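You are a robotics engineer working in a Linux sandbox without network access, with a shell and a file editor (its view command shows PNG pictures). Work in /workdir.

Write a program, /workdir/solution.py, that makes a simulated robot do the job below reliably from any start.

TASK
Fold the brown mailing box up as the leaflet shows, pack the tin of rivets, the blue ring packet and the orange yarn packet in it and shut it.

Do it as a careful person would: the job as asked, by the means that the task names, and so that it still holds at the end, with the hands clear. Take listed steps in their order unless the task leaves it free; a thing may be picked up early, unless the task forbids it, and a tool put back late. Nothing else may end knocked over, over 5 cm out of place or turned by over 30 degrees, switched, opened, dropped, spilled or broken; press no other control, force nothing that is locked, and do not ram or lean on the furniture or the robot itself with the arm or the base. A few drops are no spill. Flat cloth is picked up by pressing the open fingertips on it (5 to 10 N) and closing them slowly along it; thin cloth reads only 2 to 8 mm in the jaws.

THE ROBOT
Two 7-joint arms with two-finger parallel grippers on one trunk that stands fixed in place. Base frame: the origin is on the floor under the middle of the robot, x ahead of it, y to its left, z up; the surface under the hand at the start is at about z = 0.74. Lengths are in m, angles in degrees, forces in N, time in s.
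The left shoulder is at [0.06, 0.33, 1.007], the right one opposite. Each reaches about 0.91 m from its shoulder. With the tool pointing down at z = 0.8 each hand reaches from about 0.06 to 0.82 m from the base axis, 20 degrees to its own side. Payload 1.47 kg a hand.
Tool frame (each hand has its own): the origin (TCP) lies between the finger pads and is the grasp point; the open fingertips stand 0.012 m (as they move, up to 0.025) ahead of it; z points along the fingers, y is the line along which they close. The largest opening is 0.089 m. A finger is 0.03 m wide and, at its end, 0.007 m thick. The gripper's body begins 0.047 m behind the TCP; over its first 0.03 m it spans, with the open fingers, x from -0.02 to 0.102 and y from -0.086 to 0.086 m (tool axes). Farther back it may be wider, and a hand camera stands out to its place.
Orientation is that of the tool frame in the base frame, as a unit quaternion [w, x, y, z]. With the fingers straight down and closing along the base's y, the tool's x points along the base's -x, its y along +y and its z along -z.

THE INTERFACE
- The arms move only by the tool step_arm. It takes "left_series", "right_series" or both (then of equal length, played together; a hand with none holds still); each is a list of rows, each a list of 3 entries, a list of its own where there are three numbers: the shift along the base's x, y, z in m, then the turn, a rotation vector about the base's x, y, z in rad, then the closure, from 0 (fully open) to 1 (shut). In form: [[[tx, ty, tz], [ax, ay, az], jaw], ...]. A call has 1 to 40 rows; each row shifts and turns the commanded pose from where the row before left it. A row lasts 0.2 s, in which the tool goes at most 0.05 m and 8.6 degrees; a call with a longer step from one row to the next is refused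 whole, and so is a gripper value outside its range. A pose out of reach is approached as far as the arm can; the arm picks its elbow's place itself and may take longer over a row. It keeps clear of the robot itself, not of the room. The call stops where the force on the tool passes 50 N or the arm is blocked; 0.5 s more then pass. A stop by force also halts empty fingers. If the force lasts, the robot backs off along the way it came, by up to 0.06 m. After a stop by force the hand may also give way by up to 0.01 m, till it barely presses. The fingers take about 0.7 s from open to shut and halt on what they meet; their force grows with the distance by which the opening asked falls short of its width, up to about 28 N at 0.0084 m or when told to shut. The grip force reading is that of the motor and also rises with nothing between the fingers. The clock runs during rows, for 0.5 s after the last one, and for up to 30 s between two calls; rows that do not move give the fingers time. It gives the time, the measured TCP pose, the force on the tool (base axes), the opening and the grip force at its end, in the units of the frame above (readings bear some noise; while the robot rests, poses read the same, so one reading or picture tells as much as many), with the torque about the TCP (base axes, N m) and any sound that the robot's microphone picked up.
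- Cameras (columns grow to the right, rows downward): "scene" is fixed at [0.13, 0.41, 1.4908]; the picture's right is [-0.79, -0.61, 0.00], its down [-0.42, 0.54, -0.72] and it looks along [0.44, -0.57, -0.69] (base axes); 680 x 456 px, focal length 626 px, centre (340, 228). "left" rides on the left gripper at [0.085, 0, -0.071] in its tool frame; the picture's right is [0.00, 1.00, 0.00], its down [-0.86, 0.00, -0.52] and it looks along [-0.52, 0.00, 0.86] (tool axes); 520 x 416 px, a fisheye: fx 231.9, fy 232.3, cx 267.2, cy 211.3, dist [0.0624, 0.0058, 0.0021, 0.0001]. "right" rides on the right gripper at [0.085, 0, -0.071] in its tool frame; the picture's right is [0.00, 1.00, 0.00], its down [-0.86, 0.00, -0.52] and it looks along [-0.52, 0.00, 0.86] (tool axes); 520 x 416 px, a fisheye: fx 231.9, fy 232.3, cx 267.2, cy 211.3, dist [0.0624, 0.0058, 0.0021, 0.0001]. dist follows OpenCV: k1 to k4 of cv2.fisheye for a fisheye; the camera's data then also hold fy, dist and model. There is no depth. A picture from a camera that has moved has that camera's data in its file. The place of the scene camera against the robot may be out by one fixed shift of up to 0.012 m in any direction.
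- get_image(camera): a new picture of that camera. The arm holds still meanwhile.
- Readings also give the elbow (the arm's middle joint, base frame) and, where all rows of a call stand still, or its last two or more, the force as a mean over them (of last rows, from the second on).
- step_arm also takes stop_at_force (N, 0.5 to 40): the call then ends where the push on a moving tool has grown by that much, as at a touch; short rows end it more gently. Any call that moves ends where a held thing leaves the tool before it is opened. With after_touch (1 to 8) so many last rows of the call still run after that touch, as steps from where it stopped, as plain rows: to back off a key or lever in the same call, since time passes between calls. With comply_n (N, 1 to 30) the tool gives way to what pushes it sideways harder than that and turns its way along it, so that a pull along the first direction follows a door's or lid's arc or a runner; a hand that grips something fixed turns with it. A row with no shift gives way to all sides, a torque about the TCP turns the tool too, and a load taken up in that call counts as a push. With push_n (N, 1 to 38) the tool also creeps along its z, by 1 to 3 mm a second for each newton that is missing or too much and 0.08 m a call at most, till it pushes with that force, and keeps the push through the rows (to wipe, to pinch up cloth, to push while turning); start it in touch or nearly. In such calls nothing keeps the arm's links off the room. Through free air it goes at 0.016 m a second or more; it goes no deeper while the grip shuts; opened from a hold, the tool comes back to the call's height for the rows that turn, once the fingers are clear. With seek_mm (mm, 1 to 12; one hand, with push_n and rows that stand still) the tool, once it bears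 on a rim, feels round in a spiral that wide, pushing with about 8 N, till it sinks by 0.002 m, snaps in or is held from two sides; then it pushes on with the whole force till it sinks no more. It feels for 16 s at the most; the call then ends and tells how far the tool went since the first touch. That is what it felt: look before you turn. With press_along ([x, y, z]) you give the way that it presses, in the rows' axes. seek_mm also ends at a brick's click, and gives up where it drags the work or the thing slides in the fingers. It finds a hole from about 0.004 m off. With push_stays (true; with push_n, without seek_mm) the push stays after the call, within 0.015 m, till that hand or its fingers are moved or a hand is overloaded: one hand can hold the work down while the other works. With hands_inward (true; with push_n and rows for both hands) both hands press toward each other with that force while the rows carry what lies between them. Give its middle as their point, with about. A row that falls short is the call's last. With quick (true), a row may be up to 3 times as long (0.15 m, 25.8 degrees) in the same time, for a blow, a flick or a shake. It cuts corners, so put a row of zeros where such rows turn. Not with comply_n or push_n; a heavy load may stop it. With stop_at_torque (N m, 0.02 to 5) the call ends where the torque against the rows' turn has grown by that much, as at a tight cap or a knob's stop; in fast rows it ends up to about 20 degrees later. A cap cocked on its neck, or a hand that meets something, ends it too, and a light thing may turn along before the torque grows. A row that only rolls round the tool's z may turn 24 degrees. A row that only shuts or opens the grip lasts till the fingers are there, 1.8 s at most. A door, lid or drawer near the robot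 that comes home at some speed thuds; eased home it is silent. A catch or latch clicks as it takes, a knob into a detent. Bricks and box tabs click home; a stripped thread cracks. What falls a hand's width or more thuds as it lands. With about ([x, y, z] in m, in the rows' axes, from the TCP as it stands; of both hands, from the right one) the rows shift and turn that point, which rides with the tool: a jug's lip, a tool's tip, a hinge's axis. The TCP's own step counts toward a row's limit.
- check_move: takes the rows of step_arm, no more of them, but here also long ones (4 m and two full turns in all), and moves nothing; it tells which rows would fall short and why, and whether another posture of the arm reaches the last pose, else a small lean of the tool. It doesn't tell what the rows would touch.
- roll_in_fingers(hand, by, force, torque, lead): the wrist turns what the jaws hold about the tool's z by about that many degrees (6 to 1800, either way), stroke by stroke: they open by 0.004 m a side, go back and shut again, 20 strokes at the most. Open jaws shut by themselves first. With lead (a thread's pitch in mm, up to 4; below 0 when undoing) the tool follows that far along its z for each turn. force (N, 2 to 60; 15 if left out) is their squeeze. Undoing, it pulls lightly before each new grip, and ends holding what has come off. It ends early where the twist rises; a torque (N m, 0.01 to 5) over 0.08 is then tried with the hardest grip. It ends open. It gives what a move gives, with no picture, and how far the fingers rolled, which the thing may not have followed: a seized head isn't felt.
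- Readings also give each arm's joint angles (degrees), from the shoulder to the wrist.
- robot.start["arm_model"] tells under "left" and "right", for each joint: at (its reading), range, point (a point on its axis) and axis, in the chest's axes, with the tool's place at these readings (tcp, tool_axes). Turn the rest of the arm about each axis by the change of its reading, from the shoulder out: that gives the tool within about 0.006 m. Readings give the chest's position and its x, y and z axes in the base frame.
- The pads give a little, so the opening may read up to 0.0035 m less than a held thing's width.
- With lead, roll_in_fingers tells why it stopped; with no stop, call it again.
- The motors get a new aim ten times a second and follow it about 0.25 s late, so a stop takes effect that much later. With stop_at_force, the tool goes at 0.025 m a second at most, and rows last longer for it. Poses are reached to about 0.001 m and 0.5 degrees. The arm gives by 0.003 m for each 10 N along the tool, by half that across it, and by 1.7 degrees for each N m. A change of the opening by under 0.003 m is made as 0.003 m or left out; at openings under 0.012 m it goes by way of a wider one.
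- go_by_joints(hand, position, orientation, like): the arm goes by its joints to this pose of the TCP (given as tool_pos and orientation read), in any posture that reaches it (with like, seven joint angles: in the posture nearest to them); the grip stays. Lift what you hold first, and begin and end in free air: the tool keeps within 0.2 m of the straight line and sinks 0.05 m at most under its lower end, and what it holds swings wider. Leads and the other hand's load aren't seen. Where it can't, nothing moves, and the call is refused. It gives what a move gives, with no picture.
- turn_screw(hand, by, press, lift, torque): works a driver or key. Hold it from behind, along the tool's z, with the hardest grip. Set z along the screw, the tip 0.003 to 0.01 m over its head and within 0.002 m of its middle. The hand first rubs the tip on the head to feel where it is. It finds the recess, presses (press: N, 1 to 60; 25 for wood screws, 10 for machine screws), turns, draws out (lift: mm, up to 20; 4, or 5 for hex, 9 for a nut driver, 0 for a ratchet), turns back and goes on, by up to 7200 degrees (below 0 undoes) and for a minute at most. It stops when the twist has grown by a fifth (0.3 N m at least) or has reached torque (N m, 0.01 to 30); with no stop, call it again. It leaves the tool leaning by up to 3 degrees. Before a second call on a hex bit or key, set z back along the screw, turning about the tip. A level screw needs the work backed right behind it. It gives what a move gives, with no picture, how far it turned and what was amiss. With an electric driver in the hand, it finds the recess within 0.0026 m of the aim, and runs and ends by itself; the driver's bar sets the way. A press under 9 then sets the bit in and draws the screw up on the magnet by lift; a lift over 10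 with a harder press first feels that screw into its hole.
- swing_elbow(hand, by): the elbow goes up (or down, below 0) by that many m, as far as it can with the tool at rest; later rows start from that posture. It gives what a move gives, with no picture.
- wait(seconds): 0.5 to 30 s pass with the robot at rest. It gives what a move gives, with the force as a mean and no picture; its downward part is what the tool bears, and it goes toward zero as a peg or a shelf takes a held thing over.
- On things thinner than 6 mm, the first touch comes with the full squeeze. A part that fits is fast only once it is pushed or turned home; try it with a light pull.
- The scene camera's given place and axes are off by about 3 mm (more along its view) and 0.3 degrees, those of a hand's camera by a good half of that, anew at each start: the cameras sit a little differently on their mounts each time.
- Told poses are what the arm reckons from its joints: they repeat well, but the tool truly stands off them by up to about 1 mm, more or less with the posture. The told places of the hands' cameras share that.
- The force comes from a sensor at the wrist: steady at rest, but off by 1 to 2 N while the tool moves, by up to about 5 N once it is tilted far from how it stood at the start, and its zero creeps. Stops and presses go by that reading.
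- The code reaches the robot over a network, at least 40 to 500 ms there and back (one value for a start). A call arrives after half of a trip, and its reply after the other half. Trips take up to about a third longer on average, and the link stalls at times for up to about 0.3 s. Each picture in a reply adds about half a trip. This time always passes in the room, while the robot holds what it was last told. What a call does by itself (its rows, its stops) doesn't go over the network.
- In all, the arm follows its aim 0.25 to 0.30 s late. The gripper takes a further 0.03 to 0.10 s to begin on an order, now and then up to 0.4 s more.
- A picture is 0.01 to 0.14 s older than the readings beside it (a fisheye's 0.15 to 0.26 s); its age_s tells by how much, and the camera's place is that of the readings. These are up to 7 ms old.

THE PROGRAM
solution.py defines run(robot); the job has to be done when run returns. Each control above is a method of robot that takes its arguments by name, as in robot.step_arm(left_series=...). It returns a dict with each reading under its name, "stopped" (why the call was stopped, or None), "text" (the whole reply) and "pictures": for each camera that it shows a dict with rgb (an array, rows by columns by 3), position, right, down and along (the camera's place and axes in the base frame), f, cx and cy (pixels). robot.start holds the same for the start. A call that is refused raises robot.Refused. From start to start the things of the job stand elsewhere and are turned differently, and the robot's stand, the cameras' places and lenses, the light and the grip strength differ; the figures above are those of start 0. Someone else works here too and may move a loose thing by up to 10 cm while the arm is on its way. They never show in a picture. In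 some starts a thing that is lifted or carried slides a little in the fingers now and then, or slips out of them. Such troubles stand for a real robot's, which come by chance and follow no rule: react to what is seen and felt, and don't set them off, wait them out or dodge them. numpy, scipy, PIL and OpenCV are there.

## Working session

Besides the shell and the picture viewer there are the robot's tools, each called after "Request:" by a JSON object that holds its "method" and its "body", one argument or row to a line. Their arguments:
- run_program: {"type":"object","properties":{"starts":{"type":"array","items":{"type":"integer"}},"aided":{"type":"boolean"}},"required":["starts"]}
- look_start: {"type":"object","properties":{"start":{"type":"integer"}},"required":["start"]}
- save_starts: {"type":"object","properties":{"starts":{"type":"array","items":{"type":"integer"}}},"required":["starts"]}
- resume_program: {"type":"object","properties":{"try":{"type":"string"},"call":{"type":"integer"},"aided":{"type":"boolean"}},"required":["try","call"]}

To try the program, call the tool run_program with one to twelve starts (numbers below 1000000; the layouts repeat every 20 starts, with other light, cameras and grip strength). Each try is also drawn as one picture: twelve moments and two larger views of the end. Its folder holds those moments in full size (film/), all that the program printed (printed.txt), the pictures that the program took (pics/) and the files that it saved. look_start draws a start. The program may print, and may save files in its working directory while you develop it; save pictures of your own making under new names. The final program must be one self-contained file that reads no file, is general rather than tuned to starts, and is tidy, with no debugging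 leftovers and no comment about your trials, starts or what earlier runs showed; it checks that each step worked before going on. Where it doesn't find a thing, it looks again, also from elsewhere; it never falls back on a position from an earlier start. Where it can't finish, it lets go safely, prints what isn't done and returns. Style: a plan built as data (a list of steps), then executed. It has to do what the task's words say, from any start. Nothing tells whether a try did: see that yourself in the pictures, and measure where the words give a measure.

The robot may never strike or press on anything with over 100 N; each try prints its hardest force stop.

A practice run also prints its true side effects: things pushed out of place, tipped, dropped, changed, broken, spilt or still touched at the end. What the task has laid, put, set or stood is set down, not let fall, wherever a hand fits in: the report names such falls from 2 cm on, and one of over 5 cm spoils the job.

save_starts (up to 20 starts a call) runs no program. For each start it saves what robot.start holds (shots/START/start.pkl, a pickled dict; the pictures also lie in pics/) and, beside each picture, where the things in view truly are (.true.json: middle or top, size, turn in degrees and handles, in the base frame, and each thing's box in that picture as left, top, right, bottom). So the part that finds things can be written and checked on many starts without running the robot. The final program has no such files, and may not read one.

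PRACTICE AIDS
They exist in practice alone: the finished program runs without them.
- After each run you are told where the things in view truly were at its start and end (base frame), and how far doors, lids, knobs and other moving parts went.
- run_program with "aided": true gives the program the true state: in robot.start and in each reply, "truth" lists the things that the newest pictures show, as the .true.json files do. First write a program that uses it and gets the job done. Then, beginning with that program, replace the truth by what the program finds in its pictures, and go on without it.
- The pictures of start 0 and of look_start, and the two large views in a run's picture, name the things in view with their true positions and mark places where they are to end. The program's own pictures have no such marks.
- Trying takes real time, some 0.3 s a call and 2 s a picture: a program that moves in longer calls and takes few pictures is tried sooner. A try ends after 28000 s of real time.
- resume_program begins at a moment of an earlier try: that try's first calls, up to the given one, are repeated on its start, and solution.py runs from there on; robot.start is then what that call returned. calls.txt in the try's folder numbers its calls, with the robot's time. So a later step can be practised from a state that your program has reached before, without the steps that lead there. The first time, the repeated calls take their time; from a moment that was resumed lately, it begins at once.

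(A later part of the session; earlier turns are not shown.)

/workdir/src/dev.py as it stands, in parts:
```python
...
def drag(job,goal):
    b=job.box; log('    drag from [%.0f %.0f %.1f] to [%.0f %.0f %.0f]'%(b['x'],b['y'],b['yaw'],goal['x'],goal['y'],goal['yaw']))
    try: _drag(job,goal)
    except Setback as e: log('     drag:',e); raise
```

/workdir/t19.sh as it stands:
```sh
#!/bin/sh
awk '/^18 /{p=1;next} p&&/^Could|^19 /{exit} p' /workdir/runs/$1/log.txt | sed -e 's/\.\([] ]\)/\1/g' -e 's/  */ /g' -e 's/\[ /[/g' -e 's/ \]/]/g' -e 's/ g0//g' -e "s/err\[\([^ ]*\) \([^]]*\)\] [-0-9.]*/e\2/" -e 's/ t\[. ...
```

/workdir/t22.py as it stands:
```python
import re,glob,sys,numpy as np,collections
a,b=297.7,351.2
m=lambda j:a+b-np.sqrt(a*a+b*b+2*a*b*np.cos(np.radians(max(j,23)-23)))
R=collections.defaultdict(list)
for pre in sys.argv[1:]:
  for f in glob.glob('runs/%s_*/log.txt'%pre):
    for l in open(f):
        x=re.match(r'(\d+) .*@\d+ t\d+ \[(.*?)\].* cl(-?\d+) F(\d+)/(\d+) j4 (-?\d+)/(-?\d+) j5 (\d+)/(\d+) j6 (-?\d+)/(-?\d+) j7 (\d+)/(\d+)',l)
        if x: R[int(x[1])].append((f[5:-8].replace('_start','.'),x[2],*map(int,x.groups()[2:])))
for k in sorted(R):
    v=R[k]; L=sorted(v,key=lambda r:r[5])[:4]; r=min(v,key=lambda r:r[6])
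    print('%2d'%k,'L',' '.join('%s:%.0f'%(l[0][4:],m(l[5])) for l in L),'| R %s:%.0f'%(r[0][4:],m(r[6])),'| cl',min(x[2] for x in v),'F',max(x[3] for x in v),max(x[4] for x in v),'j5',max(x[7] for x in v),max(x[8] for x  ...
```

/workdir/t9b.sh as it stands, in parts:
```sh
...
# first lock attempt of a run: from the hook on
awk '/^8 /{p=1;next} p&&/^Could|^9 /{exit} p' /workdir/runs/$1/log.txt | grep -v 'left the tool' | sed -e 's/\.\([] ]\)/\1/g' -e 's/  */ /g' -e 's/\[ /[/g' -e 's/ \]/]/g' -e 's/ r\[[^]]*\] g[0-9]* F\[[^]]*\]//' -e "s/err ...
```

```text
truly, at the end (base frame, m): brown mailing box middle [0.441, -0.13, 0.741], turned 180.0 degrees; brown mailing box inside top [0.441, -0.132, 0.743], turned 180.0 degrees; brown mailing box wall top middle [0.441, -0.057, 0.787], turned to 90.5 degrees (shut 90.0, open 0.0); brown mailing box back wall middle [0.44, -0.208, 0.764], turned to 87.3 degrees (shut 90.0, open 0.0); brown mailing box lid middle [0.441, -0.137, 0.786], turned to 93.3 degrees (shut 90.0, open 0.0); brown mailing box front wall middle [0.441, -0.054, 0.764], turned to 89.3 degrees (shut 90.0, open 0.0); brown mailing box lid flap middle [0.441, -0.065, 0.767], turned to 86.2 degrees (shut 90.0, open 0.0); brown mailing box inner wall middle [0.441, -0.061, 0.764], turned to 88.6 degrees (shut 90.0, open 0.0); brown mailing box left back ear middle [0.491, -0.204, 0.764], turned to 89.4 degrees (shut 90.0, open 0.0); brown mailing box left front ear middle [0.489, -0.057, 0.764], turned to 89.6 degrees (shut 90.0, open 0.0); brown mailing box right lid wing middle [0.37, -0.134, 0.769], turned to 95.9 degrees (shut 90.0, open 0.0); brown mailing box left lid wing middle [0.511, -0.135, 0.769], turned to 94.7 degrees (shut 90.0, open 0.0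); brown mailing box right side middle [0.364, -0.13, 0.764], turned to 89.2 degrees (shut 90.0, open 0.0); brown mailing box left side middle [0.517, -0.131, 0.764], turned to 89.2 degrees (shut 90.0, open 0.0); small picking board middle [0.594, 0.26, 0.743], turned 72.0 degrees; box folding leaflet middle [0.795, -0.104, 0.873], turned -95.0 degrees
truly, parts that move: brown mailing box back wall turns from 90 (shut) to 0 (open) degrees: -0 at the start, -0.7 to 91.1 on the way, 87.3 at the end; brown mailing box right back ear turns from 90 (shut) to 0 (open) degrees: 0 at the start, 0 to 154 on the way, 89.4 at the end; brown mailing box right side turns from 90 (shut) to 0 (open) degrees: 0 at the start, 0 to 125.1 on the way, 89.2 at the end; brown mailing box lid turns from 90 (shut) to 0 (open) degrees: 0 at the start, -0.2 to 93.3 on the way, 93.3 at the end; brown mailing box right lid wing turns from 90 (shut) to 0 (open) degrees: 0 at the start, 0 to 161.7 on the way, 95.9 at the end; brown mailing box left back ear turns from 90 (shut) to 0 (open) degrees: 0 at the start, 0 to 152.8 on the way, 89.4 at the end; brown mailing box left side turns from 90 (shut) to 0 (open) degrees: 0 at the start, 0 to 126.7 on the way, 89.2 at the end; brown mailing box left lid wing turns from 90 (shut) to 0 (open) degrees: 0 at the start, 0 to 159.6 on the way, 94.7 at the end

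start 231: the program ran to its end; ended at 916 s after 453 calls; force stops 0; side effects: none; picture: runs/064_start231/film.png
truly, at the start (base frame, m): brown mailing box middle [0.524, -0.074, 0.741], turned 146.0 degrees; tin of rivets middle [0.67, 0.235, 0.754], turned 72.0 degrees; brown mailing box inside top [0.523, -0.076, 0.743], turned 146.0 degrees; blue ring packet middle [0.594, 0.26, 0.754], turned 72.0 degrees; orange yarn packet middle [0.52, 0.284, 0.754], turned 72.0 degrees; brown mailing box back wall middle [0.468, -0.157, 0.741], turned to -0.0 degrees (shut 90.0, open 0.0); brown mailing box right back ear middle [0.387, -0.101, 0.741], turned to 0.0 degrees (shut 90.0, open 0.0); brown mailing box right side middle [0.441, -0.019, 0.741], turned to 0.0 degrees (shut 90.0, open 0.0); brown mailing box lid middle [0.416, -0.235, 0.741], turned to 0.0 degrees (shut 90.0, open 0.0); brown mailing box right lid wing middle [0.34, -0.187, 0.741], turned to 0.0 degrees (shut 90.0, open 0.0); brown mailing box left back ear middle [0.551, -0.211, 0.741], turned to 0.0 degrees (shut 90.0, open 0.0); brown mailing box left side middle [0.606, -0.129, 0.741], turned to 0.0 degrees (shut 90.0, open 0.0); brown mailing box front wall middle [0.579, 0.008, 0.741], turned to -0.0 degrees (shut 90.0, open 0.0); brown mailing box right front ear middle [0.498, 0.065, 0.741], turned to -0.0 degrees (shut 90.0, open 0.0); brown mailing box left lid wing middle [0.488, -0.287, 0.741], turned to 0.0 degrees (shut 90.0, open 0.0); brown mailing box wall top middle [0.593, 0.03, 0.741], turned to -0.0 degrees (shut 90.0, open 0.0)
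truly, at the end (base frame, m): brown mailing box middle [0.437, -0.096, 0.741], turned 179.0 degrees; brown mailing box inside top [0.437, -0.098, 0.743], turned 179.0 degrees; brown mailing box wall top middle [0.438, -0.022, 0.786], turned to 91.3 degrees (shut 90.0, open 0.0); brown mailing box back wall middle [0.435, -0.172, 0.764], turned to 90.3 degrees (shut 90.0, open 0.0); brown mailing box front wall middle [0.438, -0.019, 0.764], turned to 89.3 degrees (shut 90.0, open 0.0); brown mailing box lid middle [0.436, -0.101, 0.784], turned to 91.6 degrees (shut 90.0, open 0.0); brown mailing box inner wall middle [0.438, -0.026, 0.764], turned to 87.8 degrees (shut 90.0, open 0.0); brown mailing box left back ear middle [0.487, -0.17, 0.764], turned to 89.8 degrees (shut 90.0, open 0.0); brown mailing box lid flap middle [0.438, -0.03, 0.764], turned to 88.6 degrees (shut 90.0, open 0.0); brown mailing box left front ear middle [0.486, -0.023, 0.764], turned to 89.6 degrees (shut 90.0, open 0.0); brown mailing box right lid wing middle [0.367, -0.097, 0.767], turned to 96.9 degrees (shut 90.0, open 0.0); brown mailing box left lid wing middle [0.507, -0.099, 0.767], turned to 95.6 degrees (shut 90.0, open 0.0); brown mailing box right side middle [0.36, -0.095, 0.764], turned to 89.3 degrees (shut 90.0, open 0.0); brown mailing box left side middle [0.513, -0.097, 0.764], turned to 89.3 degrees (shut 90.0, open 0.0); small picking board middle [0.594, 0.26, 0.743], turned 72.0 degrees; box folding leaflet middle [0.795, -0.104, 0.873], turned -95.0 degrees
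truly, parts that move: brown mailing box back wall turns from 90 (shut) to 0 (open) degrees: -0 at the start, -0.9 to 91.4 on the way, 90.3 at the end; brown mailing box right back ear turns from 90 (shut) to 0 (open) degrees: 0 at the start, 0 to 152 on the way, 89.8 at the end; brown mailing box right side turns from 90 (shut) to 0 (open) degrees: 0 at the start, 0 to 125.7 on the way, 89.3 at the end; brown mailing box lid turns from 90 (shut) to 0 (open) degrees: 0 at the start, -0.2 to 91.6 on the way, 91.6 at the end; brown mailing box right lid wing turns from 90 (shut) to 0 (open) degrees: 0 at the start, 0 to 162.9 on the way, 96.9 at the end; brown mailing box left back ear turns from 90 (shut) to 0 (open) degrees: 0 at the start, 0 to 151 on the way, 89.8 at the end; brown mailing box left side turns from 90 (shut) to 0 (open) degrees: 0 at the start, 0 to 127 on the way, 89.3 at the end; brown mailing box front wall turns from 90 (shut) to 0 (open) degrees: -0 at the start, -0.2 to 90.6 on the way, 89.3 at the end

start 213: the program ran to its end; ended at 921 s after 418 calls; force stops 0; side effects: none; picture: runs/064_start213/film.png
truly, at the start (base frame, m): brown mailing box middle [0.576, -0.316, 0.741], turned 175.0 degrees; tin of rivets middle [0.632, 0.195, 0.754], turned 145.0 degrees; brown mailing box inside top [0.576, -0.318, 0.743], turned 175.0 degrees; blue ring packet middle [0.586, 0.129, 0.754], turned 145.0 degrees; orange yarn packet middle [0.542, 0.065, 0.754], turned 145.0 degrees; brown mailing box right front ear middle [0.486, -0.206, 0.741], turned to -0.0 degrees (shut 90.0, open 0.0); brown mailing box right side middle [0.477, -0.308, 0.741], turned to -0.0 degrees (shut 90.0, open 0.0); brown mailing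 box front wall middle [0.585, -0.217, 0.741], turned to -0.0 degrees (shut 90.0, open 0.0); brown mailing box wall top middle [0.587, -0.192, 0.741], turned to -0.0 degrees (shut 90.0, open 0.0); brown mailing box inner wall middle [0.589, -0.166, 0.741], turned to 0.0 degrees (shut 90.0, open 0.0); brown mailing box right back ear middle [0.469, -0.406, 0.741], turned to 0.0 degrees (shut 90.0, open 0.0); brown mailing box left front ear middle [0.684, -0.224, 0.741], turned to -0.0 degrees (shut 90.0, open 0.0); brown mailing box back wall middle [0.567, -0.415, 0.741], turned to -0.0 degrees (shut 90.0, open 0.0); brown mailing box left side middle [0.675, -0.325, 0.741], turned to -0.0 degrees (shut 90.0, open 0.0); small picking board middle [0.586, 0.129, 0.743], turned 145.0 degrees; brown mailing box right lid wing middle [0.47, -0.504, 0.741], turned to 0.0 degrees (shut 90.0, open 0.0)
truly, at the end (base frame, m): brown mailing box middle [0.489, -0.092, 0.741], turned 179.0 degrees; brown mailing box inside top [0.489, -0.094, 0.743], turned 179.0 degrees; brown mailing box wall top middle [0.49, -0.019, 0.787], turned to 90.1 degrees (shut 90.0, open 0.0); brown mailing box back wall middle [0.488, -0.17, 0.764], turned to 87.2 degrees (shut 90.0, open 0.0); brown mailing box lid middle [0.489, -0.099, 0.786], turned to 93.2 degrees (shut 90.0, open 0.0); brown mailing box front wall middle [0.49, -0.015, 0.764], turned to 89.3 degrees (shut 90.0, open 0.0); brown mailing box lid flap middle [0.49, -0.027, 0.767], turned to 86.4 degrees (shut 90.0, open 0.0); brown mailing box inner wall middle [0.49, -0.022, 0.764], turned to 89.0 degrees (shut 90.0, open 0.0); brown mailing box left back ear middle [0.539, -0.166, 0.764], turned to 89.4 degrees (shut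 90.0, open 0.0); brown mailing box left front ear middle [0.538, -0.019, 0.764], turned to 89.6 degrees (shut 90.0, open 0.0); brown mailing box right lid wing middle [0.418, -0.095, 0.769], turned to 94.3 degrees (shut 90.0, open 0.0); brown mailing box left lid wing middle [0.559, -0.098, 0.769], turned to 94.6 degrees (shut 90.0, open 0.0); brown mailing box right side middle [0.412, -0.091, 0.764], turned to 89.2 degrees (shut 90.0, open 0.0); brown mailing box left side middle [0.566, -0.093, 0.764], turned to 89.2 degrees (shut 90.0, open 0.0); small picking board middle [0.587, 0.129, 0.743], turned 145.0 degrees; box folding leaflet middle [0.844, -0.258, 0.873], turned -81.0 degrees
truly, parts that move: brown mailing box right front ear turns from 90 (shut) to 0 (open) degrees: -0 at the start, -0 to 135.9 on the way, 89.6 at the end; brown mailing box right side turns from 90 (shut) to 0 (open) degrees: -0 at the start, -0 to 127 on the way, 89.2 at the end; brown mailing box front wall turns from 90 (shut) to 0 (open) degrees: -0 at the start, -0.2 to 90.5 on the way, 89.3 at the end; brown mailing box wall top turns from 90 (shut) to 0 (open) degrees: -0 at the start, -0 to 92.6 on the way, 90.1 at the end; brown mailing box inner wall turns from 90 (shut) to 0 (open) degrees: 0 at the start, 0 to 118.4 on the way, 89 at the end; brown mailing box right back ear turns from 90 (shut) to 0 (open) degrees: 0 at the start, 0 to 152.5 on the way, 89.4 at the end; brown mailing box left front ear turns from 90 (shut) to 0 (open) degrees: -0 at the start, -0 to 136.4 on the way, 89.6 at the end; brown mailing box back wall turns from 90 (shut) to 0 (open) degrees: -0 at the start, -0.8 to 91.4 on the way, 87.2 at the end

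start 212: the program ran to its end; ended at 766 s after 399 calls; force stops 0; side effects: none; picture: runs/064_start212/film.png
truly, at the start (base frame, m): brown mailing box middle [0.461, -0.075, 0.741], turned 178.0 degrees; tin of rivets middle [0.507, 0.317, 0.754], turned 151.0 degrees; brown mailing box inside top [0.461, -0.077, 0.743], turned 178.0 degrees; blue ring packet middle [0.467, 0.248, 0.754], turned 151.0 degrees; orange yarn packet middle [0.429, 0.18, 0.754], turned 151.0 degrees; brown mailing box back wall middle [0.457, -0.175, 0.741], turned to -0.0 degrees (shut 90.0, open 0.0); brown mailing box right side middle [0.362, -0.071, 0.741], turned to -0.0 degrees (shut 90.0, open 0.0); small picking board middle [0.467, 0.248, 0.743], turned 151.0 degrees; brown mailing box left side middle [0.56, -0.079, 0.741], turned to -0.0 degrees (shut 90.0, open 0.0); brown mailing box right back ear middle [0.358, -0.17, 0.741], turned to 0.0 degrees (shut 90.0, open 0.0); brown mailing box front wall middle [0.465, 0.024, 0.741], turned to -0.0 degrees (shut 90.0, open 0.0); brown mailing box left back ear middle [0.556, -0.178, 0.741], turned to 0.0 degrees (shut 90.0, open 0.0); brown mailing box wall top middle [0.466, 0.05, 0.741], turned to -0.0 degrees (shut 90.0, open 0.0); brown mailing box right front ear middle [0.366, 0.03, 0.741], turned to -0.0 degrees (shut 90.0, open 0.0); brown mailing box left front ear middle [0.564, 0.022, 0.741], turned to -0.0 degrees (shut 90.0, open 0.0); brown mailing box lid middle [0.453, -0.268, 0.741], turned to 0.0 degrees (shut 90.0, open 0.0)
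truly, at the end (base frame, m): brown mailing box middle [0.442, -0.133, 0.741], turned 179.0 degrees; brown mailing box inside top [0.442, -0.135, 0.743], turned 179.0 degrees; brown mailing box wall top middle [0.443, -0.06, 0.787], turned to 89.9 degrees (shut 90.0, open 0.0); brown mailing box back wall middle [0.441, -0.21, 0.764], turned to 89.2 degrees (shut 90.0, open 0.0); brown mailing box lid middle [0.442, -0.139, 0.786], turned to 91.5 degrees (shut 90.0, open 0.0); brown mailing box front wall middle [0.443, -0.056, 0.764], turned to 89.3 degrees (shut 90.0, open 0.0); brown mailing box lid flap middle [0.443, -0.067, 0.767], turned to 88.5 degrees (shut 90.0, open 0.0); brown mailing box inner wall middle [0.443, -0.063, 0.764], turned to 89.2 degrees (shut 90.0, open 0.0); brown mailing box left back ear middle [0.493, -0.207, 0.764], turned to 89.5 degrees (shut 90.0, open 0.0); brown mailing box left front ear middle [0.491, -0.06, 0.764], turned to 89.6 degrees (shut 90.0, open 0.0); brown mailing box left lid wing middle [0.513, -0.137, 0.769], turned to 94.5 degrees (shut 90.0, open 0.0); brown mailing box right side middle [0.366, -0.132, 0.764], turned to 89.2 degrees (shut 90.0, open 0.0); brown mailing box left side middle [0.519, -0.134, 0.764], turned to 89.2 degrees (shut 90.0, open 0.0); small picking board middle [0.467, 0.248, 0.743], turned 151.0 degrees; firebar middle [0.574, -0.6, 0.761], turned -90.0 degrees; firebar middle [0.596, -0.6, 0.761], turned -90.0 degrees
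truly, parts that move: brown mailing box back wall turns from 90 (shut) to 0 (open) degrees: -0 at the start, -0.7 to 91.3 on the way, 89.2 at the end; brown mailing box right side turns from 90 (shut) to 0 (open) degrees: -0 at the start, -0 to 125.1 on the way, 89.2 at the end; brown mailing box left side turns from 90 (shut) to 0 (open) degrees: -0 at the start, -0 to 126.4 on the way, 89.2 at the end; brown mailing box right back ear turns from 90 (shut) to 0 (open) degrees: 0 at the start, 0 to 154.8 on the way, 90 at the end; brown mailing box front wall turns from 90 (shut) to 0 (open) degrees: -0 at the start, -0.2 to 90.5 on the way, 89.3 at the end; brown mailing box left back ear turns from 90 (shut) to 0 (open) degrees: 0 at the start, 0 to 151.7 on the way, 89.5 at the end; brown mailing box wall top turns from 90 (shut) to 0 (open) degrees: -0 at the start, -0 to 92.1 on the way, 89.9 at the end; brown mailing box right front ear turns from 90 (shut) to 0 (open) degrees: -0 at the start, -0 to 137.7 on the way, 89.6 at the end

start 218: the program ran to its end; ended at 920 s after 437 calls; force stops 0; side effects: none; picture: runs/064_start218/film.png
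truly, at the start (base frame, m): brown mailing box middle [0.623, -0.187, 0.741], turned 169.0 degrees; tin of rivets middle [0.613, 0.102, 0.754], turned 77.0 degrees; brown mailing box inside top [0.623, -0.188, 0.743], turned 169.0 degrees; blue ring packet middle [0.535, 0.12, 0.754], turned 77.0 degrees; orange yarn packet middle [0.459, 0.138, 0.754], turned 77.0 degrees; small picking board middle [0.535, 0.12, 0.743], turned 77.0 degrees; red club t-shirt middle [0.561, 0.378, 0.77], its own corners (two of the hem, then the upper outer ends) [[0.527, 0.362, 0.747], [0.554, 0.36, 0.741], [0.619, 0.292, 0.741], [0.533, 0.478, 0.741]], the middle of its top edge [0.604, 0.404, 0.741], 21% lying open; brown mailing box right back ear middle [0.507, -0.264, 0.741], turned to 0.0 degrees (shut 90.0, open 0.0); brown mailing box right side middle [0.526, -0.167, 0.741], turned to -0.0 degrees (shut 90.0, open 0.0); brown mailing box right lid wing middle [0.498, -0.362, 0.741], turned to 0.0 degrees (shut 90.0, open 0.0); brown mailing box right front ear middle [0.546, -0.068, 0.741], turned to -0.0 degrees (shut 90.0, open 0.0); brown mailing box back wall middle [0.604, -0.284, 0.741], turned to -0.0 degrees (shut 90.0, open 0.0); brown mailing box lid middle [0.586, -0.376, 0.741], turned to 0.0 degrees (shut 90.0, open 0.0); brown mailing box inner wall middle [0.652, -0.039, 0.741], turned to 0.0 degrees (shut 90.0, open 0.0); brown mailing box front wall middle [0.642, -0.089, 0.741], turned to -0.0 degrees (shut 90.0, open 0.0); brown mailing box wall top middle [0.647, -0.064, 0.741], turned to -0.0 degrees (shut 90.0, open 0.0)
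truly, at the end (base frame, m): brown mailing box middle [0.433, -0.096, 0.741], turned 179.0 degrees; brown mailing box inside top [0.433, -0.098, 0.743], turned 179.0 degrees; brown mailing box wall top middle [0.434, -0.022, 0.787], turned to 89.5 degrees (shut 90.0, open 0.0); brown mailing box back wall middle [0.432, -0.173, 0.764], turned to 88.5 degrees (shut 90.0, open 0.0); brown mailing box lid middle [0.433, -0.102, 0.786], turned to 92.1 degrees (shut 90.0, open 0.0); brown mailing box front wall middle [0.434, -0.019, 0.764], turned to 89.3 degrees (shut 90.0, open 0.0); brown mailing box lid flap middle [0.434, -0.03, 0.767], turned to 87.7 degrees (shut 90.0, open 0.0); brown mailing box left back ear middle [0.483, -0.17, 0.764], turned to 89.4 degrees (shut 90.0, open 0.0); brown mailing box inner wall middle [0.434, -0.026, 0.764], turned to 89.6 degrees (shut 90.0, open 0.0); brown mailing box left front ear middle [0.482, -0.023, 0.764], turned to 89.6 degrees (shut 90.0, open 0.0); brown mailing box left lid wing middle [0.503, -0.1, 0.769], turned to 94.9 degrees (shut 90.0, open 0.0); brown mailing box right side middle [0.356, -0.095, 0.764], turned to 89.2 degrees (shut 90.0, open 0.0); brown mailing box left side middle [0.51, -0.097, 0.764], turned to 89.2 degrees (shut 90.0, open 0.0); small picking board middle [0.535, 0.12, 0.743], turned 77.0 degrees; red club t-shirt middle [0.561, 0.378, 0.77], its own corners (two of the hem, then the upper outer ends) [[0.527, 0.362, 0.747], [0.554, 0.36, 0.741], [0.619, 0.292, 0.741], [0.533, 0.478, 0.741]], the middle of its top edge [0.604, 0.404, 0.741], 21% lying open
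truly, parts that move: brown mailing box right back ear turns from 90 (shut) to 0 (open) degrees: 0 at the start, 0 to 152.6 on the way, 89.4 at the end; brown mailing box right side turns from 90 (shut) to 0 (open) degrees: -0 at the start, -0 to 127.7 on the way, 89.2 at the end; brown mailing box right lid wing turns from 90 (shut) to 0 (open) degrees: 0 at the start, 0 to 161.3 on the way, 95.9 at the end; brown mailing box right front ear turns from 90 (shut) to 0 (open) degrees: -0 at the start, -0 to 139.2 on the way, 89.6 at the end; brown mailing box back wall turns from 90 (shut) to 0 (open) degrees: -0 at the start, -0.8 to 91.4 on the way, 88.5 at the end; brown mailing box lid turns from 90 (shut) to 0 (open) degrees: 0 at the start, -0.2 to 92.1 on the way, 92.1 at the end; brown mailing box inner wall turns from 90 (shut) to 0 (open) degrees: 0 at the start, 0 to 119.3 on the way, 89.6 at the end; brown mailing box front wall turns from 90 (shut) to 0 (open) degrees: -0 at the start, -0.2 to 90.6 on the way, 89.3 at the end
```

```bash
cd /workdir; for s in 204 224 200 220 217 211 231 213 212 218; do echo "== $s"; grep -e 'drag' -e Could -e '^1 ank' -e '^8 ont' -e '^10 lid' -e stopped -e 'out of reach' runs/064_start$s/log.txt | grep -v 'left the tool' | sed -e 's/ ag\[.*//' -e 's/  */ /g' -e 's/drag from//' | cut -c1-130; done; python t22.py 064
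```

```text
== 204
  [666 -263 187.3] to [493 -263 180]
  [528 -259 192.6] to [493 -259 180]
  [492 -263 184.3] to [493 -231 180]
1 ank within reach @8 t86 [493 -234 182]
8 ont within reach @189 t376 [485 -229 183]
Could not roll the front over and lock its tabs: the tabs did not click into their slots
Could not roll the front over and lock its tabs: the tabs did not click into their slots
  [488 -225 181.7] to [478 -121 180]
10 lid within reach @326 t644 [487 -123 180]
== 224
  [667 -261 187.4] to [497 -261 180]
  [533 -260 192.0] to [497 -229 180]
  [496 -235 184.2] to [497 -229 180]
1 ank within reach @8 t89 [496 -231 182]
8 ont within reach @190 t387 [493 -225 182]
  [492 -224 182.1] to [482 -123 180]
10 lid within reach @234 t498 [491 -127 180]
== 200
  [568 -111 158.2] to [538 -130 180]
  [557 -132 171.9] to [538 -130 180]
  [549 -132 175.6] to [538 -130 180]
1 ank within reach @8 t85 [546 -131 177]
8 ont within reach @190 t398 [539 -130 178]
  [542 -131 177.5] to [478 -131 180]
  [485 -133 178.6] to [478 -90 180]
10 lid within reach @235 t533 [483 -89 180]
Could not fold up the near wing: the panel's edge slipped off the finger
Could not fold up the near wing: the panel's edge slipped off the finger
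== 220
  [570 -110 157.9] to [542 -130 180]
  [563 -131 171.7] to [542 -130 180]
  [553 -131 175.6] to [542 -130 180]
1 ank within reach @8 t97 [549 -131 178]
8 ont within reach @190 t453 [541 -127 179]
  [545 -127 178.4] to [482 -127 180]
  [487 -129 178.9] to [482 -90 180]
10 lid within reach @234 t608 [487 -90 179]
Could not fold up the near wing: the panel's edge slipped off the finger
Could not fold up the near wing: the panel's edge slipped off the finger
== 217
  [561 -275 201.4] to [490 -270 180]
  [491 -279 187.3] to [490 -231 180]
1 ank within reach @8 t78 [489 -235 182]
8 ont within reach @180 t420 [481 -226 184]
  [479 -227 184.0] to [430 -227 180]
  [434 -230 181.4] to [430 -132 180]
10 lid within reach @224 t574 [438 -135 180]
Could not pack the tin of rivets: the tin of rivets is not between the fingers
== 211
  [526 -71 146.1] to [442 -130 180]
  [468 -132 171.1] to [442 -130 180]
  [457 -132 174.9] to [442 -130 180]
  [455 -131 176.3] to [442 -130 180]
1 ank within reach @8 t107 [451 -131 178]
8 ont within reach @201 t407 [443 -128 180]
10 lid within reach @244 t487 [442 -129 180]
== 231
  [525 -75 145.9] to [446 -130 180]
  [469 -131 169.8] to [446 -130 180]
  [463 -131 174.0] to [446 -130 180]
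  [459 -131 175.7] to [446 -130 180]
1 ank within reach @8 t111 [455 -131 177]
8 ont within reach @201 t420 [449 -127 179]
  [451 -128 178.9] to [431 -90 180]
10 lid within reach @247 t533 [436 -92 179]
== 213
  [577 -315 175.1] to [494 -270 180]
  [506 -272 177.0] to [494 -195 180]
1 ank within reach @8 t70 [502 -198 179]
8 ont within reach @177 t403 [495 -194 179]
  [494 -196 178.9] to [479 -90 180]
10 lid within reach @220 t524 [489 -90 179]
== 212
  [461 -74 177.8] to [438 -130 180]
1 ank within reach @8 t40 [444 -132 179]
8 ont within reach @168 t333 [441 -131 180]
10 lid within reach @212 t414 [441 -132 179]
== 218
  [626 -185 168.9] to [442 -185 180]
  [491 -193 174.2] to [442 -193 180]
  [451 -196 177.4] to [442 -130 180]
1 ank within reach @8 t99 [450 -130 179]
8 ont within reach @191 t422 [444 -130 180]
  [448 -132 179.6] to [427 -90 180]
10 lid within reach @235 t536 [432 -92 180]
 0 L 218:213 212:217 220:217 213:221 | R 212:205 | cl 195 F 1 1 j5 28 32 j6 62 62 j7 170 166
 1 L 218:15 217:21 213:30 224:30 | R 224:58 | cl 75 F 7 11 j5 33 10 j6 18 25 j7 61 35
 2 L 224:78 204:81 217:84 213:95 | R 220:185 | cl 114 F 1 1 j5 17 9 j6 66 65 j7 140 102
 3 L 224:81 204:84 217:86 213:95 | R 220:185 | cl 20 F 28 19 j5 32 60 j6 16 -2 j7 135 171
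 4 L 224:81 204:84 217:86 213:95 | R 200:9 | cl 23 F 30 16 j5 32 51 j6 18 40 j7 137 144
 5 L 204:84 224:86 217:92 213:98 | R 220:89 | cl 54 F 19 1 j5 30 53 j6 18 26 j7 136 150
 6 L 220:21 200:21 213:32 224:41 | R 220:189 | cl 68 F 1 21 j5 18 52 j6 22 25 j7 144 134
 7 L 204:73 224:75 217:81 213:92 | R 220:189 | cl 10 F 16 32 j5 52 54 j6 13 24 j7 55 134
 8 L 212:247 213:247 220:247 231:247 | R 212:247 | cl 999 F 0 0 j5 0 0 j6 999 999 j7 0 0
 9 L 204:23 224:23 217:28 213:37 | R 220:185 | cl 14 F 11 31 j5 27 65 j6 23 8 j7 137 145
10 L 204:41 224:41 213:45 217:47 | R 220:189 | cl 70 F 7 11 j5 19 79 j6 28 24 j7 53 60
11 L 224:30 204:37 217:56 212:58 | R 213:226 | cl 68 F 17 23 j5 38 53 j6 20 31 j7 146 126
12 L 224:9 204:12 217:22 212:23 | R 213:226 | cl 15 F 28 17 j5 15 74 j6 31 -4 j7 144 149
13 L 224:10 204:15 217:32 212:37 | R 224:84 | cl 22 F 29 16 j5 16 40 j6 31 35 j7 147 94
14 L 224:15 204:23 212:41 217:41 | R 224:185 | cl 20 F 30 17 j5 14 46 j6 30 27 j7 148 43
15 L 224:95 204:98 213:116 212:120 | R 213:226 | cl 146 F 5 2 j5 14 32 j6 32 60 j7 140 38
16 L 224:27 204:32 212:51 213:51 | R 213:226 | cl 94 F 3 2 j5 24 33 j6 30 60 j7 119 39
17 L 224:68 204:75 217:89 212:95 | R 213:226 | cl 95 F 1 2 j5 29 33 j6 28 60 j7 117 39
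18 L 220:58 200:63 224:78 204:84 | R 213:226 | cl 141 F 3 3 j5 20 34 j6 26 60 j7 153 40
19 L 224:143 204:147 213:162 212:177 | R 213:177 | cl 96 F 3 8 j5 52 37 j6 14 33 j7 110 132
```

```bash
cd /workdir && for s in 200 220 224; do echo "== $s"; sed -n '/^11 se/,/^12 up/p' runs/064_start$s/log.txt | sed -e 's/  */ /g' -e 's/ns=89..//' -e 's/ g0 / /' | awk '/r\[/||/Could/||/^1/' | cut -c1-150 | head -$([ $s = 200 ] && echo 32 || echo 13); done; sed -n '/^8 ont/,/^9 nd/p' runs/064_start204/log.txt | cut -c1-250
```

```text
== 200
11 se the back wall @257 t579 [487 -90 179] ag[0.96] cl70 F13/23 j4 74/123 j5 34/44 j6 26/34 j7 137/79 | err[0.2 0.2] 0.3 nbe=88/83 fbe=88 fw=89/84 ti
 @277 err[0.2 0.2] 0.3  tilt=40.0
 @278 err[0.2 0.2] 0.3  tilt=40.0
 @279 l[ -9. 168. 60.] F[-0.1 0.1 0. ] err[0.2 0.2] 0.3  tilt=40.0
 @280 l[ -9. 168. 8.] F[-0.1 -0. 0.6] err[0.2 0.2] 0.3  tilt=40.0
 @281 l[ -9. 168. 8.] F[ 1.4 -1.7 4. ] err[0.2 0.2] 0.3  tilt=40.0
 @282 l[ -9. 169. 8.] F[ 2.4 -2.4 9.5] err[-0.8 1.2] 0.3  tilt=40.0
 @283 l[ -9. 169. 8.] F[ 4.2 -5.1 15.7] err[-0.8 1.2] 0.3  tilt=40.0
 @284 l[ -9. 169. 8.] F[ 2.7 -3.2 17.4] err[-0.8 1.2] 0.3  tilt=40.0
 @285 l[ -9. 169. 8.] F[ 2.2 -2.4 19.9] err[-0.8 1.2] 0.3  tilt=40.0
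 @286 l[ -9. 169. 8.] F[ 2.1 -2.3 20. ] r[ 87. 205. 63.] g62 F[ 0. -0.2 0. ] err[-0.8 1.2] 0.3  tilt=40.0
 @287 l[ -9. 169. 8.] F[ 2. -2.4 19.8] r[ 86. 205. 11.] g62 F[ 0. -0.1 -0.1] err[-0.8 1.2] 0.3  tilt=40.0
 @288 l[ -9. 169. 8.] F[ 1.8 -2. 19.4] r[ 76. 205. 1.] g63 F[ 4.4 -0.3 1.7] err[-0.8 1.2] 0.3  tilt=40.0
 @289 l[ -9. 169. 8.] F[-2.8 0.1 19.3] r[ 76. 205. 1.] g63 F[ 4.6 -0.2 1.9] err[-0.8 1.2] 0.3  tilt=40.0
 @290 l[ -9. 169. 8.] F[-6.6 2. 20.1] r[ 75. 205. 1.] g65 F[13.9 -1.7 3.4] err[-0.8 1.2] 0.3  tilt=40.0
 @291 l[ -9. 168. 9.] F[ 0.3 -1. 1.9] r[ 74. 205. 5.] g62 F[-0. 0.2 0.2] err[-0.6 0.2] 0.8  tilt=40.0
 @292 l[ -9. 168. 8.] F[-6.3 -1.5 23.8] r[ 64. 203. 8.] g62 F[ 0.2 -0.2 0.4] err[-0.5 0.2] 1.0  tilt=40.0
Could not fold up the near wing: the panel's edge slipped off the finger
 @293 err[ 2.3 -0.9] 0.3  tilt=39.0
 @294 err[ 2.3 -0.9] 0.3  tilt=39.0
 @295 err[ 2.3 -0.9] 0.3  tilt=39.0
 @296 err[ 2.3 -0.9] 0.3  tilt=39.0
 @299 err[0.5 1.1] 0.2  nw=0.2 tilt=39.0
 @300 err[0.5 1.1] 0.2  nw=0.2 tilt=39.0
 @301 l[ -9. 169. 60.] F[ 0. -0.1 -0.1] err[0.5 1.1] 0.2  nw=0.2 tilt=39.0
 @302 l[ -9. 169. 8.] F[ 0.2 -0.3 0.7] err[0.5 1.1] 0.2  nw=0.2 tilt=39.0
 @303 l[ -9. 169. 8.] F[ 1.2 -1.7 4.3] err[0.5 1.1] 0.2  nw=0.2 tilt=39.0
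 @304 l[ -9. 169. 8.] F[ 2.9 -3. 9.7] err[-0.6 1.1] -0.0  nw=0.2 tilt=39.0
 @305 l[ -9. 169. 8.] F[ 3.6 -3.3 15.1] err[-0.6 1.1] -0.0  nw=0.2 tilt=39.0
 @306 l[ -9. 169. 8.] F[ 2.2 -2.7 17.7] err[-0.6 1.1] -0.0  nw=0.2 tilt=39.0
 @307 l[ -9. 169. 8.] F[ 2.1 -1.7 19.1] err[-0.6 1.1] -0.0  nw=0.2 tilt=39.0
 @308 l[ -9. 169. 8.] F[ 2. -1.7 19.2] r[ 86. 205. 63.] g62 F[-0.3 -0. 0.6] err[-0.6 1.1] -0.0  nw=0.2 tilt=39.0
== 220
11 se the back wall @256 t659 [490 -90 179] ag[0.99] cl69 F11/22 j4 73/122 j5 34/44 j6 26/34 j7 137/79 | err[0.2 1.7] 0.1 nbe=89/85 fbe=89 fw=89 tilt=
 @276 err[0.2 1.7] 0.1  tilt=40.0
 @277 err[0.2 1.7] 0.1  tilt=40.0
 @278 l[ -8. 168. 60.] F[-0.2 0.3 0.1] err[0.2 1.7] 0.1  tilt=40.0
 @279 l[ -8. 168. 7.] F[-0.2 0.2 1. ] err[0.2 1.7] 0.1  tilt=40.0
 @280 l[ -8. 168. 7.] F[ 1.4 -1.7 4.5] err[0.2 1.7] 0.1  tilt=40.0
 @281 l[ -8. 169. 7.] F[ 3.1 -3.5 10.2] err[0.2 1.7] 0.3  tilt=40.0
 @282 l[ -8. 169. 7.] F[ 2.4 -2.3 13.7] err[0.2 1.7] 0.3  tilt=40.0
 @283 l[ -8. 169. 7.] F[ 2.9 -3.9 18.2] err[0.2 1.7] 0.3  tilt=40.0
 @284 l[ -8. 169. 7.] F[ 2.6 -3.2 19.7] err[0.2 1.7] 0.3  tilt=40.0
 @285 l[ -8. 169. 7.] F[ 2.8 -3.2 20.4] r[ 86. 205. 63.] g62 F[ 0. -0.2 -0.1] err[0.2 1.7] 0.3  tilt=40.0
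 @286 l[ -8. 169. 7.] F[ 2.5 -3.1 19.8] r[ 86. 205. 11.] g62 F[ 0.3 0.2 -0.3] err[0.2 1.7] 0.3  tilt=40.0
 @287 l[ -8. 169. 7.] F[ 2.2 -2.9 19.5] r[ 76. 205. 2.] g64 F[5.9 0. 1.7] err[0.2 1.7] 0.3  tilt=40.0
== 224
11 se the back wall @245 t542 [494 -129 180] ag[0.99] cl71 F12/20 j4 58/123 j5 25/42 j6 25/38 j7 141/74 | err[-0.3 0.8] 0.3 nbe=90 fbe=88 fw=89 tilt=4
 @265 err[-0.3 0.8] 0.3  tilt=40.0
 @266 err[-0.3 0.8] 0.3  tilt=40.0
 @267 l[ -6. 167. 60.] F[-0.4 0.2 0. ] err[-0.3 0.8] 0.3  tilt=40.0
 @268 l[ -6. 167. 8.] F[-0.2 0.2 1.1] err[-0.3 0.8] 0.3  tilt=40.0
 @269 l[ -6. 167. 7.] F[ 1.3 -1.5 4.5] err[-0.3 0.8] 0.3  tilt=40.0
 @270 l[ -7. 168. 7.] F[ 1.4 -2.4 9.1] err[-0.3 0.8] 0.3  tilt=40.0
 @271 l[ -7. 168. 7.] F[ 3.4 -4.4 14.7] err[-0.3 0.8] 0.3  tilt=40.0
 @272 l[ -7. 168. 7.] F[ 2.8 -4. 17.3] err[-0.3 0.8] 0.3  tilt=40.0
 @273 l[ -7. 168. 7.] F[ 0.9 -1.4 18.6] err[-0.3 0.8] 0.3  tilt=40.0
 @274 l[ -7. 168. 7.] F[ 1.4 -1.4 19.4] r[ 86. 205. 63.] g62 F[-0.7 -0.1 0.5] err[-0.3 0.8] 0.3  tilt=40.0
 @275 l[ -7. 168. 7.] F[ 0.9 -1.5 19. ] r[ 86. 204. 11.] g62 F[-0.2 -0. 0.3] err[-0.3 0.8] 0.3  tilt=40.0
 @276 l[ -7. 168. 7.] F[ 0.7 -1.1 18.6] r[ 76. 205. 1.] g63 F[ 4.8 -0.3 1.5] err[-0.3 0.8] 0.3  tilt=40.0
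8 ont within reach @189 t376 [485 -229 183] ag[] cl999 F0/0 j4 999/999 j5 0/0 j6 999/999 j7 0/0 | err[-0.6  0.6] 0.5 ns=69 fs=70 nfe=80 ffe=78 nbe=91 fbe=88 fw=48/54 wt=3/12 iw=22/0
    @209 ['stopped in row 4 (left hand): the held thing left the tool; the commanded pose is now the measured one']
    @219 ['stopped in row 1 (left hand): the held thing left the tool; the commanded pose is now the measured one']
Could not roll the front over and lock its tabs: the tabs did not click into their slots
    @255 ['stopped in row 4 (left hand): the held thing left the tool; the commanded pose is now the measured one']
Could not roll the front over and lock its tabs: the tabs did not click into their slots
    @301 ['stopped in row 4 (left hand): the held thing left the tool; the commanded pose is now the measured one']
    @317 ['heard: click, click']
9 nd lock its tabs @189 t619 [488 -225 182] ag[0.99, 0.99, 1.0] cl14 F11/29 j4 54/124 j5 15/55 j6 27/28 j7 135/92 | err[-1.5  0.8] 0.2 nbe=87 fbe=87 fw=89
```

```bash
cd /workdir && for s in 200 220 224 204 217 213; do echo "== $s"; sed -n '/^11 se/,/^12 up/p' runs/064_start$s/log.txt | sed -e 's/  */ /g' -e 's/ns=89..//' -e 's/ g0 / /' -e 's/l\[[^]]*\]//' -e 's/tilt=.*//' | grep -e ' r\[' -e Could -e stopped | grep -v -e ' 6[0-9]\.\] g' -e ' 11\.\] g' | cut -c1-120 | head -$([ $s = 200 -o $s = 220 ] && echo 24 || echo 7); done; grep -h "^12 up" runs/064_*/log.txt | cut -c1-125
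```

```text
== 200
 @288  F[ 1.8 -2. 19.4] r[ 76. 205. 1.] g63 F[ 4.4 -0.3 1.7] err[-0.8 1.2] 0.3  
 @289  F[-2.8 0.1 19.3] r[ 76. 205. 1.] g63 F[ 4.6 -0.2 1.9] err[-0.8 1.2] 0.3  
 @290  F[-6.6 2. 20.1] r[ 75. 205. 1.] g65 F[13.9 -1.7 3.4] err[-0.8 1.2] 0.3  
 @291 ['stopped in row 2 (right hand): the held thing left the tool; the commanded pose is now the measured one']
 @291  F[ 0.3 -1. 1.9] r[ 74. 205. 5.] g62 F[-0. 0.2 0.2] err[-0.6 0.2] 0.8  
 @292  F[-6.3 -1.5 23.8] r[ 64. 203. 8.] g62 F[ 0.2 -0.2 0.4] err[-0.5 0.2] 1.0  
Could not fold up the near wing: the panel's edge slipped off the finger
 @310  F[ 1.7 -1.4 18.9] r[ 76. 205. 1.] g63 F[ 5.1 -1.1 1.3] err[-0.6 1.1] -0.0  nw=-0.0 
 @311  F[-2.9 0.9 20.4] r[ 76. 205. 1.] g63 F[ 5.2 -1.1 1. ] err[-0.6 1.1] -0.0  nw=-0.1 
 @312  F[-5.3 1.4 20.4] r[ 75. 205. 1.] g65 F[14.5 1.1 3.8] err[-0.6 1.1] -0.0  nw=-0.3 
 @313 ['stopped in row 2 (right hand): the held thing left the tool; the commanded pose is now the measured one']
 @313  F[ 0.6 -0.8 1.9] r[ 74. 205. 5.] g62 F[-0.1 0.1 -0.3] err[-0.3 1.1] 1.0  nw=0.5 
 @314  F[-4.8 -2.6 24.6] r[ 66. 205. 9.] g62 F[ 0.1 0. -0.5] err[-0.3 1.1] 1.0  nw=0.4 
Could not fold up the near wing: the panel's edge slipped off the finger
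 @332  F[ 1.5 -1.2 18.7] r[ 76. 205. 1.] g63 F[ 3.9 -0.4 1.2] err[-0.7 2.1] 0.1  nw=-0.3 
 @333  F[-2.1 0.5 19.4] r[ 76. 205. 1.] g63 F[ 4. -0.1 0.7] err[-0.7 2.1] 0.1  nw=-0.3 
 @334  F[-5.6 1.5 19.6] r[ 75. 205. 1.] g65 F[14.2 0.9 4.1] err[-0.7 2.1] 0.1  nw=-0.7 
 @335 ['stopped in row 2 (right hand): the held thing left the tool; the commanded pose is now the measured one']
 @335  F[ 0. -0.6 1.5] r[ 74. 206. 4.] g62 F[ 0.3 0.4 -0.5] err[-0.5 2.1] 0.8  nw=1.9 
 @336  F[-6.7 0.2 23.6] r[ 72. 206. 6.] g64 F[11.6 -0.7 -0.9] err[-0.4 2.1] 1.0  nw=5.5 
 @337  F[-8.2 0.2 23.2] r[ 71. 206. 12.] g65 F[15. 2.7 -1.1] err[-0.4 2.1] 1.0  nw=14.5 
 @338  F[-10.8 1.3 23.5] r[ 68. 206. 19.] g65 F[15.7 -2.4 2.3] err[-0.4 2.1] 1.0  nw=26.0 
 @339  F[-9.9 0.4 24.9] r[ 63. 206. 26.] g65 F[14.6 2.5 5.7] err[-0.4 2.1] 1.0  nw=38.9 
 @340  F[-9.9 0.2 24.9] r[ 56. 206. 33.] g65 F[11.5 -1.3 7.9] err[-0.4 3.1] 1.0  nw=54.5 
== 220
 @287  F[ 2.2 -2.9 19.5] r[ 76. 205. 2.] g64 F[5.9 0. 1.7] err[0.2 1.7] 0.3  
 @288  F[-2.1 1.1 18.9] r[ 76. 205. 2.] g64 F[ 6. -0.1 2.2] err[-0.8 1.7] 0.3  
 @289  F[-4.7 0.4 21.2] r[ 75. 205. 1.] g65 F[12.3 0.2 1.5] err[-0.8 1.7] 0.3  
 @290 ['stopped in row 2 (right hand): the held thing left the tool; the commanded pose is now the measured one']
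 @290  F[ 0.8 -1.1 1.9] r[ 74. 206. 4.] g62 F[ 0.3 -0.1 0.2] err[0.5 1.5] 1.2  
 @291  F[-7.2 0.1 22.9] r[ 64. 205. 9.] g62 F[-0.2 -0. -0.1] err[0.5 0.7] 1.2  
Could not fold up the near wing: the panel's edge slipped off the finger
 @309  F[ 2.8 -3.7 20.7] r[ 76. 205. 1.] g63 F[ 5.7 -0.6 0.8] err[0.2 2.9] 0.4  nw=0.0 
 @310  F[-4.7 3.1 18.3] r[ 76. 205. 1.] g64 F[ 5.6 -1. 2.3] err[0.2 2.9] 0.4  nw=-0.0 
 @311  F[-4.8 0.3 21.8] r[ 75. 205. 1.] g65 F[13.8 0.7 2.4] err[0.2 2.9] 0.4  nw=0.2 
 @312 ['stopped in row 2 (right hand): the held thing left the tool; the commanded pose is now the measured one']
 @312  F[ 0.3 -1.2 2. ] r[ 74. 205. 5.] g62 F[-0.1 0.3 0.5] err[0.3 3.7] 0.8  nw=0.3 
 @313  F[-7. -0.1 23.3] r[ 65. 205. 9.] g62 F[ 0.2 -0.1 0.1] err[0.3 3.7] 0.8  nw=0.1 
Could not fold up the near wing: the panel's edge slipped off the finger
 @331  F[ 2.3 -2.6 20.1] r[ 76. 204. 1.] g63 F[ 5. -0.6 2.7] err[0.1 4.3] -0.0  nw=-0.1 
 @332  F[-2.9 0.7 19.1] r[ 76. 204. 1.] g63 F[ 4.9 -0.4 2.3] err[0.1 4.3] -0.0  nw=-0.1 
 @333  F[-5.5 1.7 20. ] r[ 75. 205. 1.] g65 F[13.4 -1.2 2.1] err[0.1 4.3] 0.2  nw=-0.1 
 @334  F[-7.8 1. 21.5] r[ 74. 205. 5.] g65 F[13. 1.7 -1. ] err[0.3 4.3] 0.7  nw=5.2 
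 @335  F[-8.3 0. 22.7] r[ 72. 205. 13.] g65 F[14.8 -0.9 -0.4] err[0.3 4.3] 0.9  nw=18.5 
 @336  F[-10.3 0.4 22.7] r[ 68. 206. 20.] g65 F[14.8 1.6 3.1] err[0.3 4.3] 0.9  nw=31.5 
 @337  F[-9.8 -0.3 23.9] r[ 64. 205. 26.] g66 F[13.8 -0.2 6.3] err[0.3 4.3] 0.9  nw=43.2 
 @338  F[-10.7 1.1 24.4] r[ 57. 205. 32.] g65 F[11.2 -0.1 8.9] err[0.3 4.3] 0.9  nw=58.5 
 @339  F[-7.5 -0.9 24.1] r[ 87. 204. 22.] g62 F[-0.3 -0.3 0.6] err[0.3 4.3] 0.9  nw=27.4 
 @340  F[-7.1 -1.1 24.4] r[ 71. 226. 15.] g62 F[0.1 0.1 0.1] err[0.3 4.3] 0.9  nw=27.4 
== 224
 @276  F[ 0.7 -1.1 18.6] r[ 76. 205. 1.] g63 F[ 4.8 -0.3 1.5] err[-0.3 0.8] 0.3  
 @277  F[-3.4 1.1 18.9] r[ 76. 205. 1.] g62 F[5.6 1.5 1.5] err[-0.3 0.8] 0.3  
 @278  F[-6.2 1.2 19.8] r[ 75. 205. 1.] g64 F[13.6 -2.1 2.1] err[-0.3 0.8] 0.3  
 @279 ['stopped in row 2 (right hand): the held thing left the tool; the commanded pose is now the measured one']
 @279  F[-0.3 -0.7 1.7] r[ 75. 205. 3.] g61 F[ 0.3 0.4 -1.3] err[-0. 0.8] 1.0  nw=4.1 
 @280  F[-6.5 -3. 23.6] r[ 73. 205. 5.] g63 F[12.4 2.2 -2. ] err[0. 0.8] 1.2  nw=7.3 
 @282  F[-11.9 1.8 23. ] r[ 66. 206. 20.] g65 F[15.6 -1.4 4. ] err[0. 0.8] 1.2  nw=35.2 
== 204
 @368  F[ 1.6 -2.7 19.8] r[ 75. 205. 2.] g63 F[3.6 0.8 1.1] err[-1.8 1.8] 0.5  
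 @369  F[-2.3 -0.6 20.4] r[ 75. 205. 2.] g63 F[3.8 0.9 1.2] err[-1.8 1.8] 0.5  
 @370  F[-6.8 2.5 19.8] r[ 74. 205. 1.] g65 F[12.9 -1.9 1.5] err[-1.8 1.8] 0.5  
 @371  F[-7.2 -0.3 22.6] r[ 74. 205. 4.] g65 F[14.3 1. -1.5] err[-1.8 1.8] 0.5  nw=4.5 
 @372  F[-8.7 0.2 21.8] r[ 72. 205. 12.] g65 F[14.6 1.2 -1. ] err[-1.8 1.8] 0.5  nw=18.3 
 @373  F[-9.8 -0.4 23.4] r[ 68. 205. 20.] g65 F[15.3 -1.3 3.3] err[-1.8 1.8] 0.5  nw=31.8 
 @374  F[-10.8 1.8 22.8] r[ 64. 205. 26.] g65 F[13.2 1.1 5.2] err[-1.8 1.8] 0.5  nw=43.4 
== 217
 @277  F[ 1.9 -3.1 20.7] r[ 77. 204. 1.] g64 F[6. 0.4 1.9] err[-0.3 1.2] -0.2  
 @278  F[-3.5 1.4 19.4] r[ 77. 204. 1.] g64 F[6.3 0.4 2.3] err[-0.3 1.2] -0.2  
 @279  F[-5.5 1.7 20.6] r[ 76. 204. 1.] g64 F[13.3 0. 2.2] err[-0.1 1.2] 0.3  
 @280 ['stopped in row 2 (right hand): the held thing left the tool; the commanded pose is now the measured one']
 @280  F[-0.2 -0.9 2.2] r[ 75. 205. 3.] g61 F[-0.1 1.2 0. ] err[0.2 0.2] 1.2  
 @281  F[-5.9 -2.4 24.8] r[ 73. 205. 6.] g63 F[10.5 3.3 -0.9] err[0.2 0.2] 1.4  nw=5.0 
 @282  F[-9.6 2.1 21.9] r[ 71. 206. 12.] g64 F[12.8 -1.8 -2.1] err[1.3 0.2] 1.6  nw=13.9 
== 213
 @262  F[ 2.6 -2.7 20. ] r[ 76. 205. 3.] g64 F[5.9 0.7 5.1] err[-0.3 1.3] 0.3  
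 @263  F[-2.8 0.8 19.7] r[ 76. 205. 3.] g64 F[5.9 0.4 5.3] err[-0.3 1.3] 0.3  
 @264  F[-6. 1.7 19.8] r[ 75. 205. 3.] g65 F[11.7 -1.7 0.8] err[-0.2 0.3] 0.3  
 @265  F[-7.2 -0.5 21.8] r[ 74. 205. 6.] g66 F[13.9 1.4 -0.7] err[-0.2 0.3] 0.3  nw=5.6 
 @266  F[-8.3 0.5 22.5] r[ 73. 205. 13.] g66 F[14.3 -0.1 -0.9] err[-0.2 0.3] 0.3  nw=17.5 
 @267  F[-9.3 -0.4 23.5] r[ 70. 205. 19.] g66 F[15.9 -0.1 2.5] err[-0.2 0.3] 0.3  nw=27.4 
 @268  F[-11. 1.2 22.9] r[ 64. 205. 27.] g66 F[13.2 0.9 5.7] err[-0.2 0.3] 0.3  nw=43.1 
12 up the near wing @276 t714 [477 -84 180] ag[0.98, 0.97, 0.96] cl15 F27/16 j4 58/123 j5 15/10 j6 36/-3 j7 135/102 | err[0.3
12 up the near wing @356 t741 [487 -123 179] ag[0.98] cl19 F27/15 j4 45/124 j5 10/20 j6 43/-2 j7 140/91 | err[-1.2  2.3] 0.5 
12 up the near wing @263 t587 [439 -128 180] ag[0.99] cl20 F28/17 j4 56/132 j5 14/16 j6 37/-4 j7 141/88 | err[-0.   2.5] 0.0 
12 up the near wing @231 t514 [440 -132 179] ag[0.98] cl20 F28/17 j4 54/132 j5 13/12 j6 38/-4 j7 141/88 | err[0.  0.4] -0.2 n
12 up the near wing @250 t635 [488 -90 179] ag[0.98] cl19 F26/16 j4 57/122 j5 8/34 j6 37/-2 j7 137/121 | err[0.1 1.5] 0.2 nbe
12 up the near wing @265 t691 [436 -135 181] ag[0.96] cl18 F27/16 j4 53/133 j5 6/11 j6 38/-4 j7 144/87 | err[0.2 0.8] -0.2 nb
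12 up the near wing @265 t642 [432 -91 179] ag[0.98] cl19 F28/17 j4 73/132 j5 11/10 j6 31/-4 j7 140/96 | err[ 0.8 -0.2] -0.3 
12 up the near wing @275 t810 [481 -83 180] ag[0.98, 0.95, 0.92] cl15 F27/15 j4 58/122 j5 15/10 j6 36/-3 j7 136/101 | err[0.4
12 up the near wing @264 t601 [491 -126 180] ag[0.99] cl19 F28/16 j4 42/123 j5 8/32 j6 44/-2 j7 140/91 | err[0.3 1.8] -0.2 nb
12 up the near wing @277 t638 [436 -92 179] ag[0.99] cl21 F27/17 j4 72/127 j5 12/74 j6 31/1 j7 139/149 | err[ 0.8 -0. ] -0.4 
```

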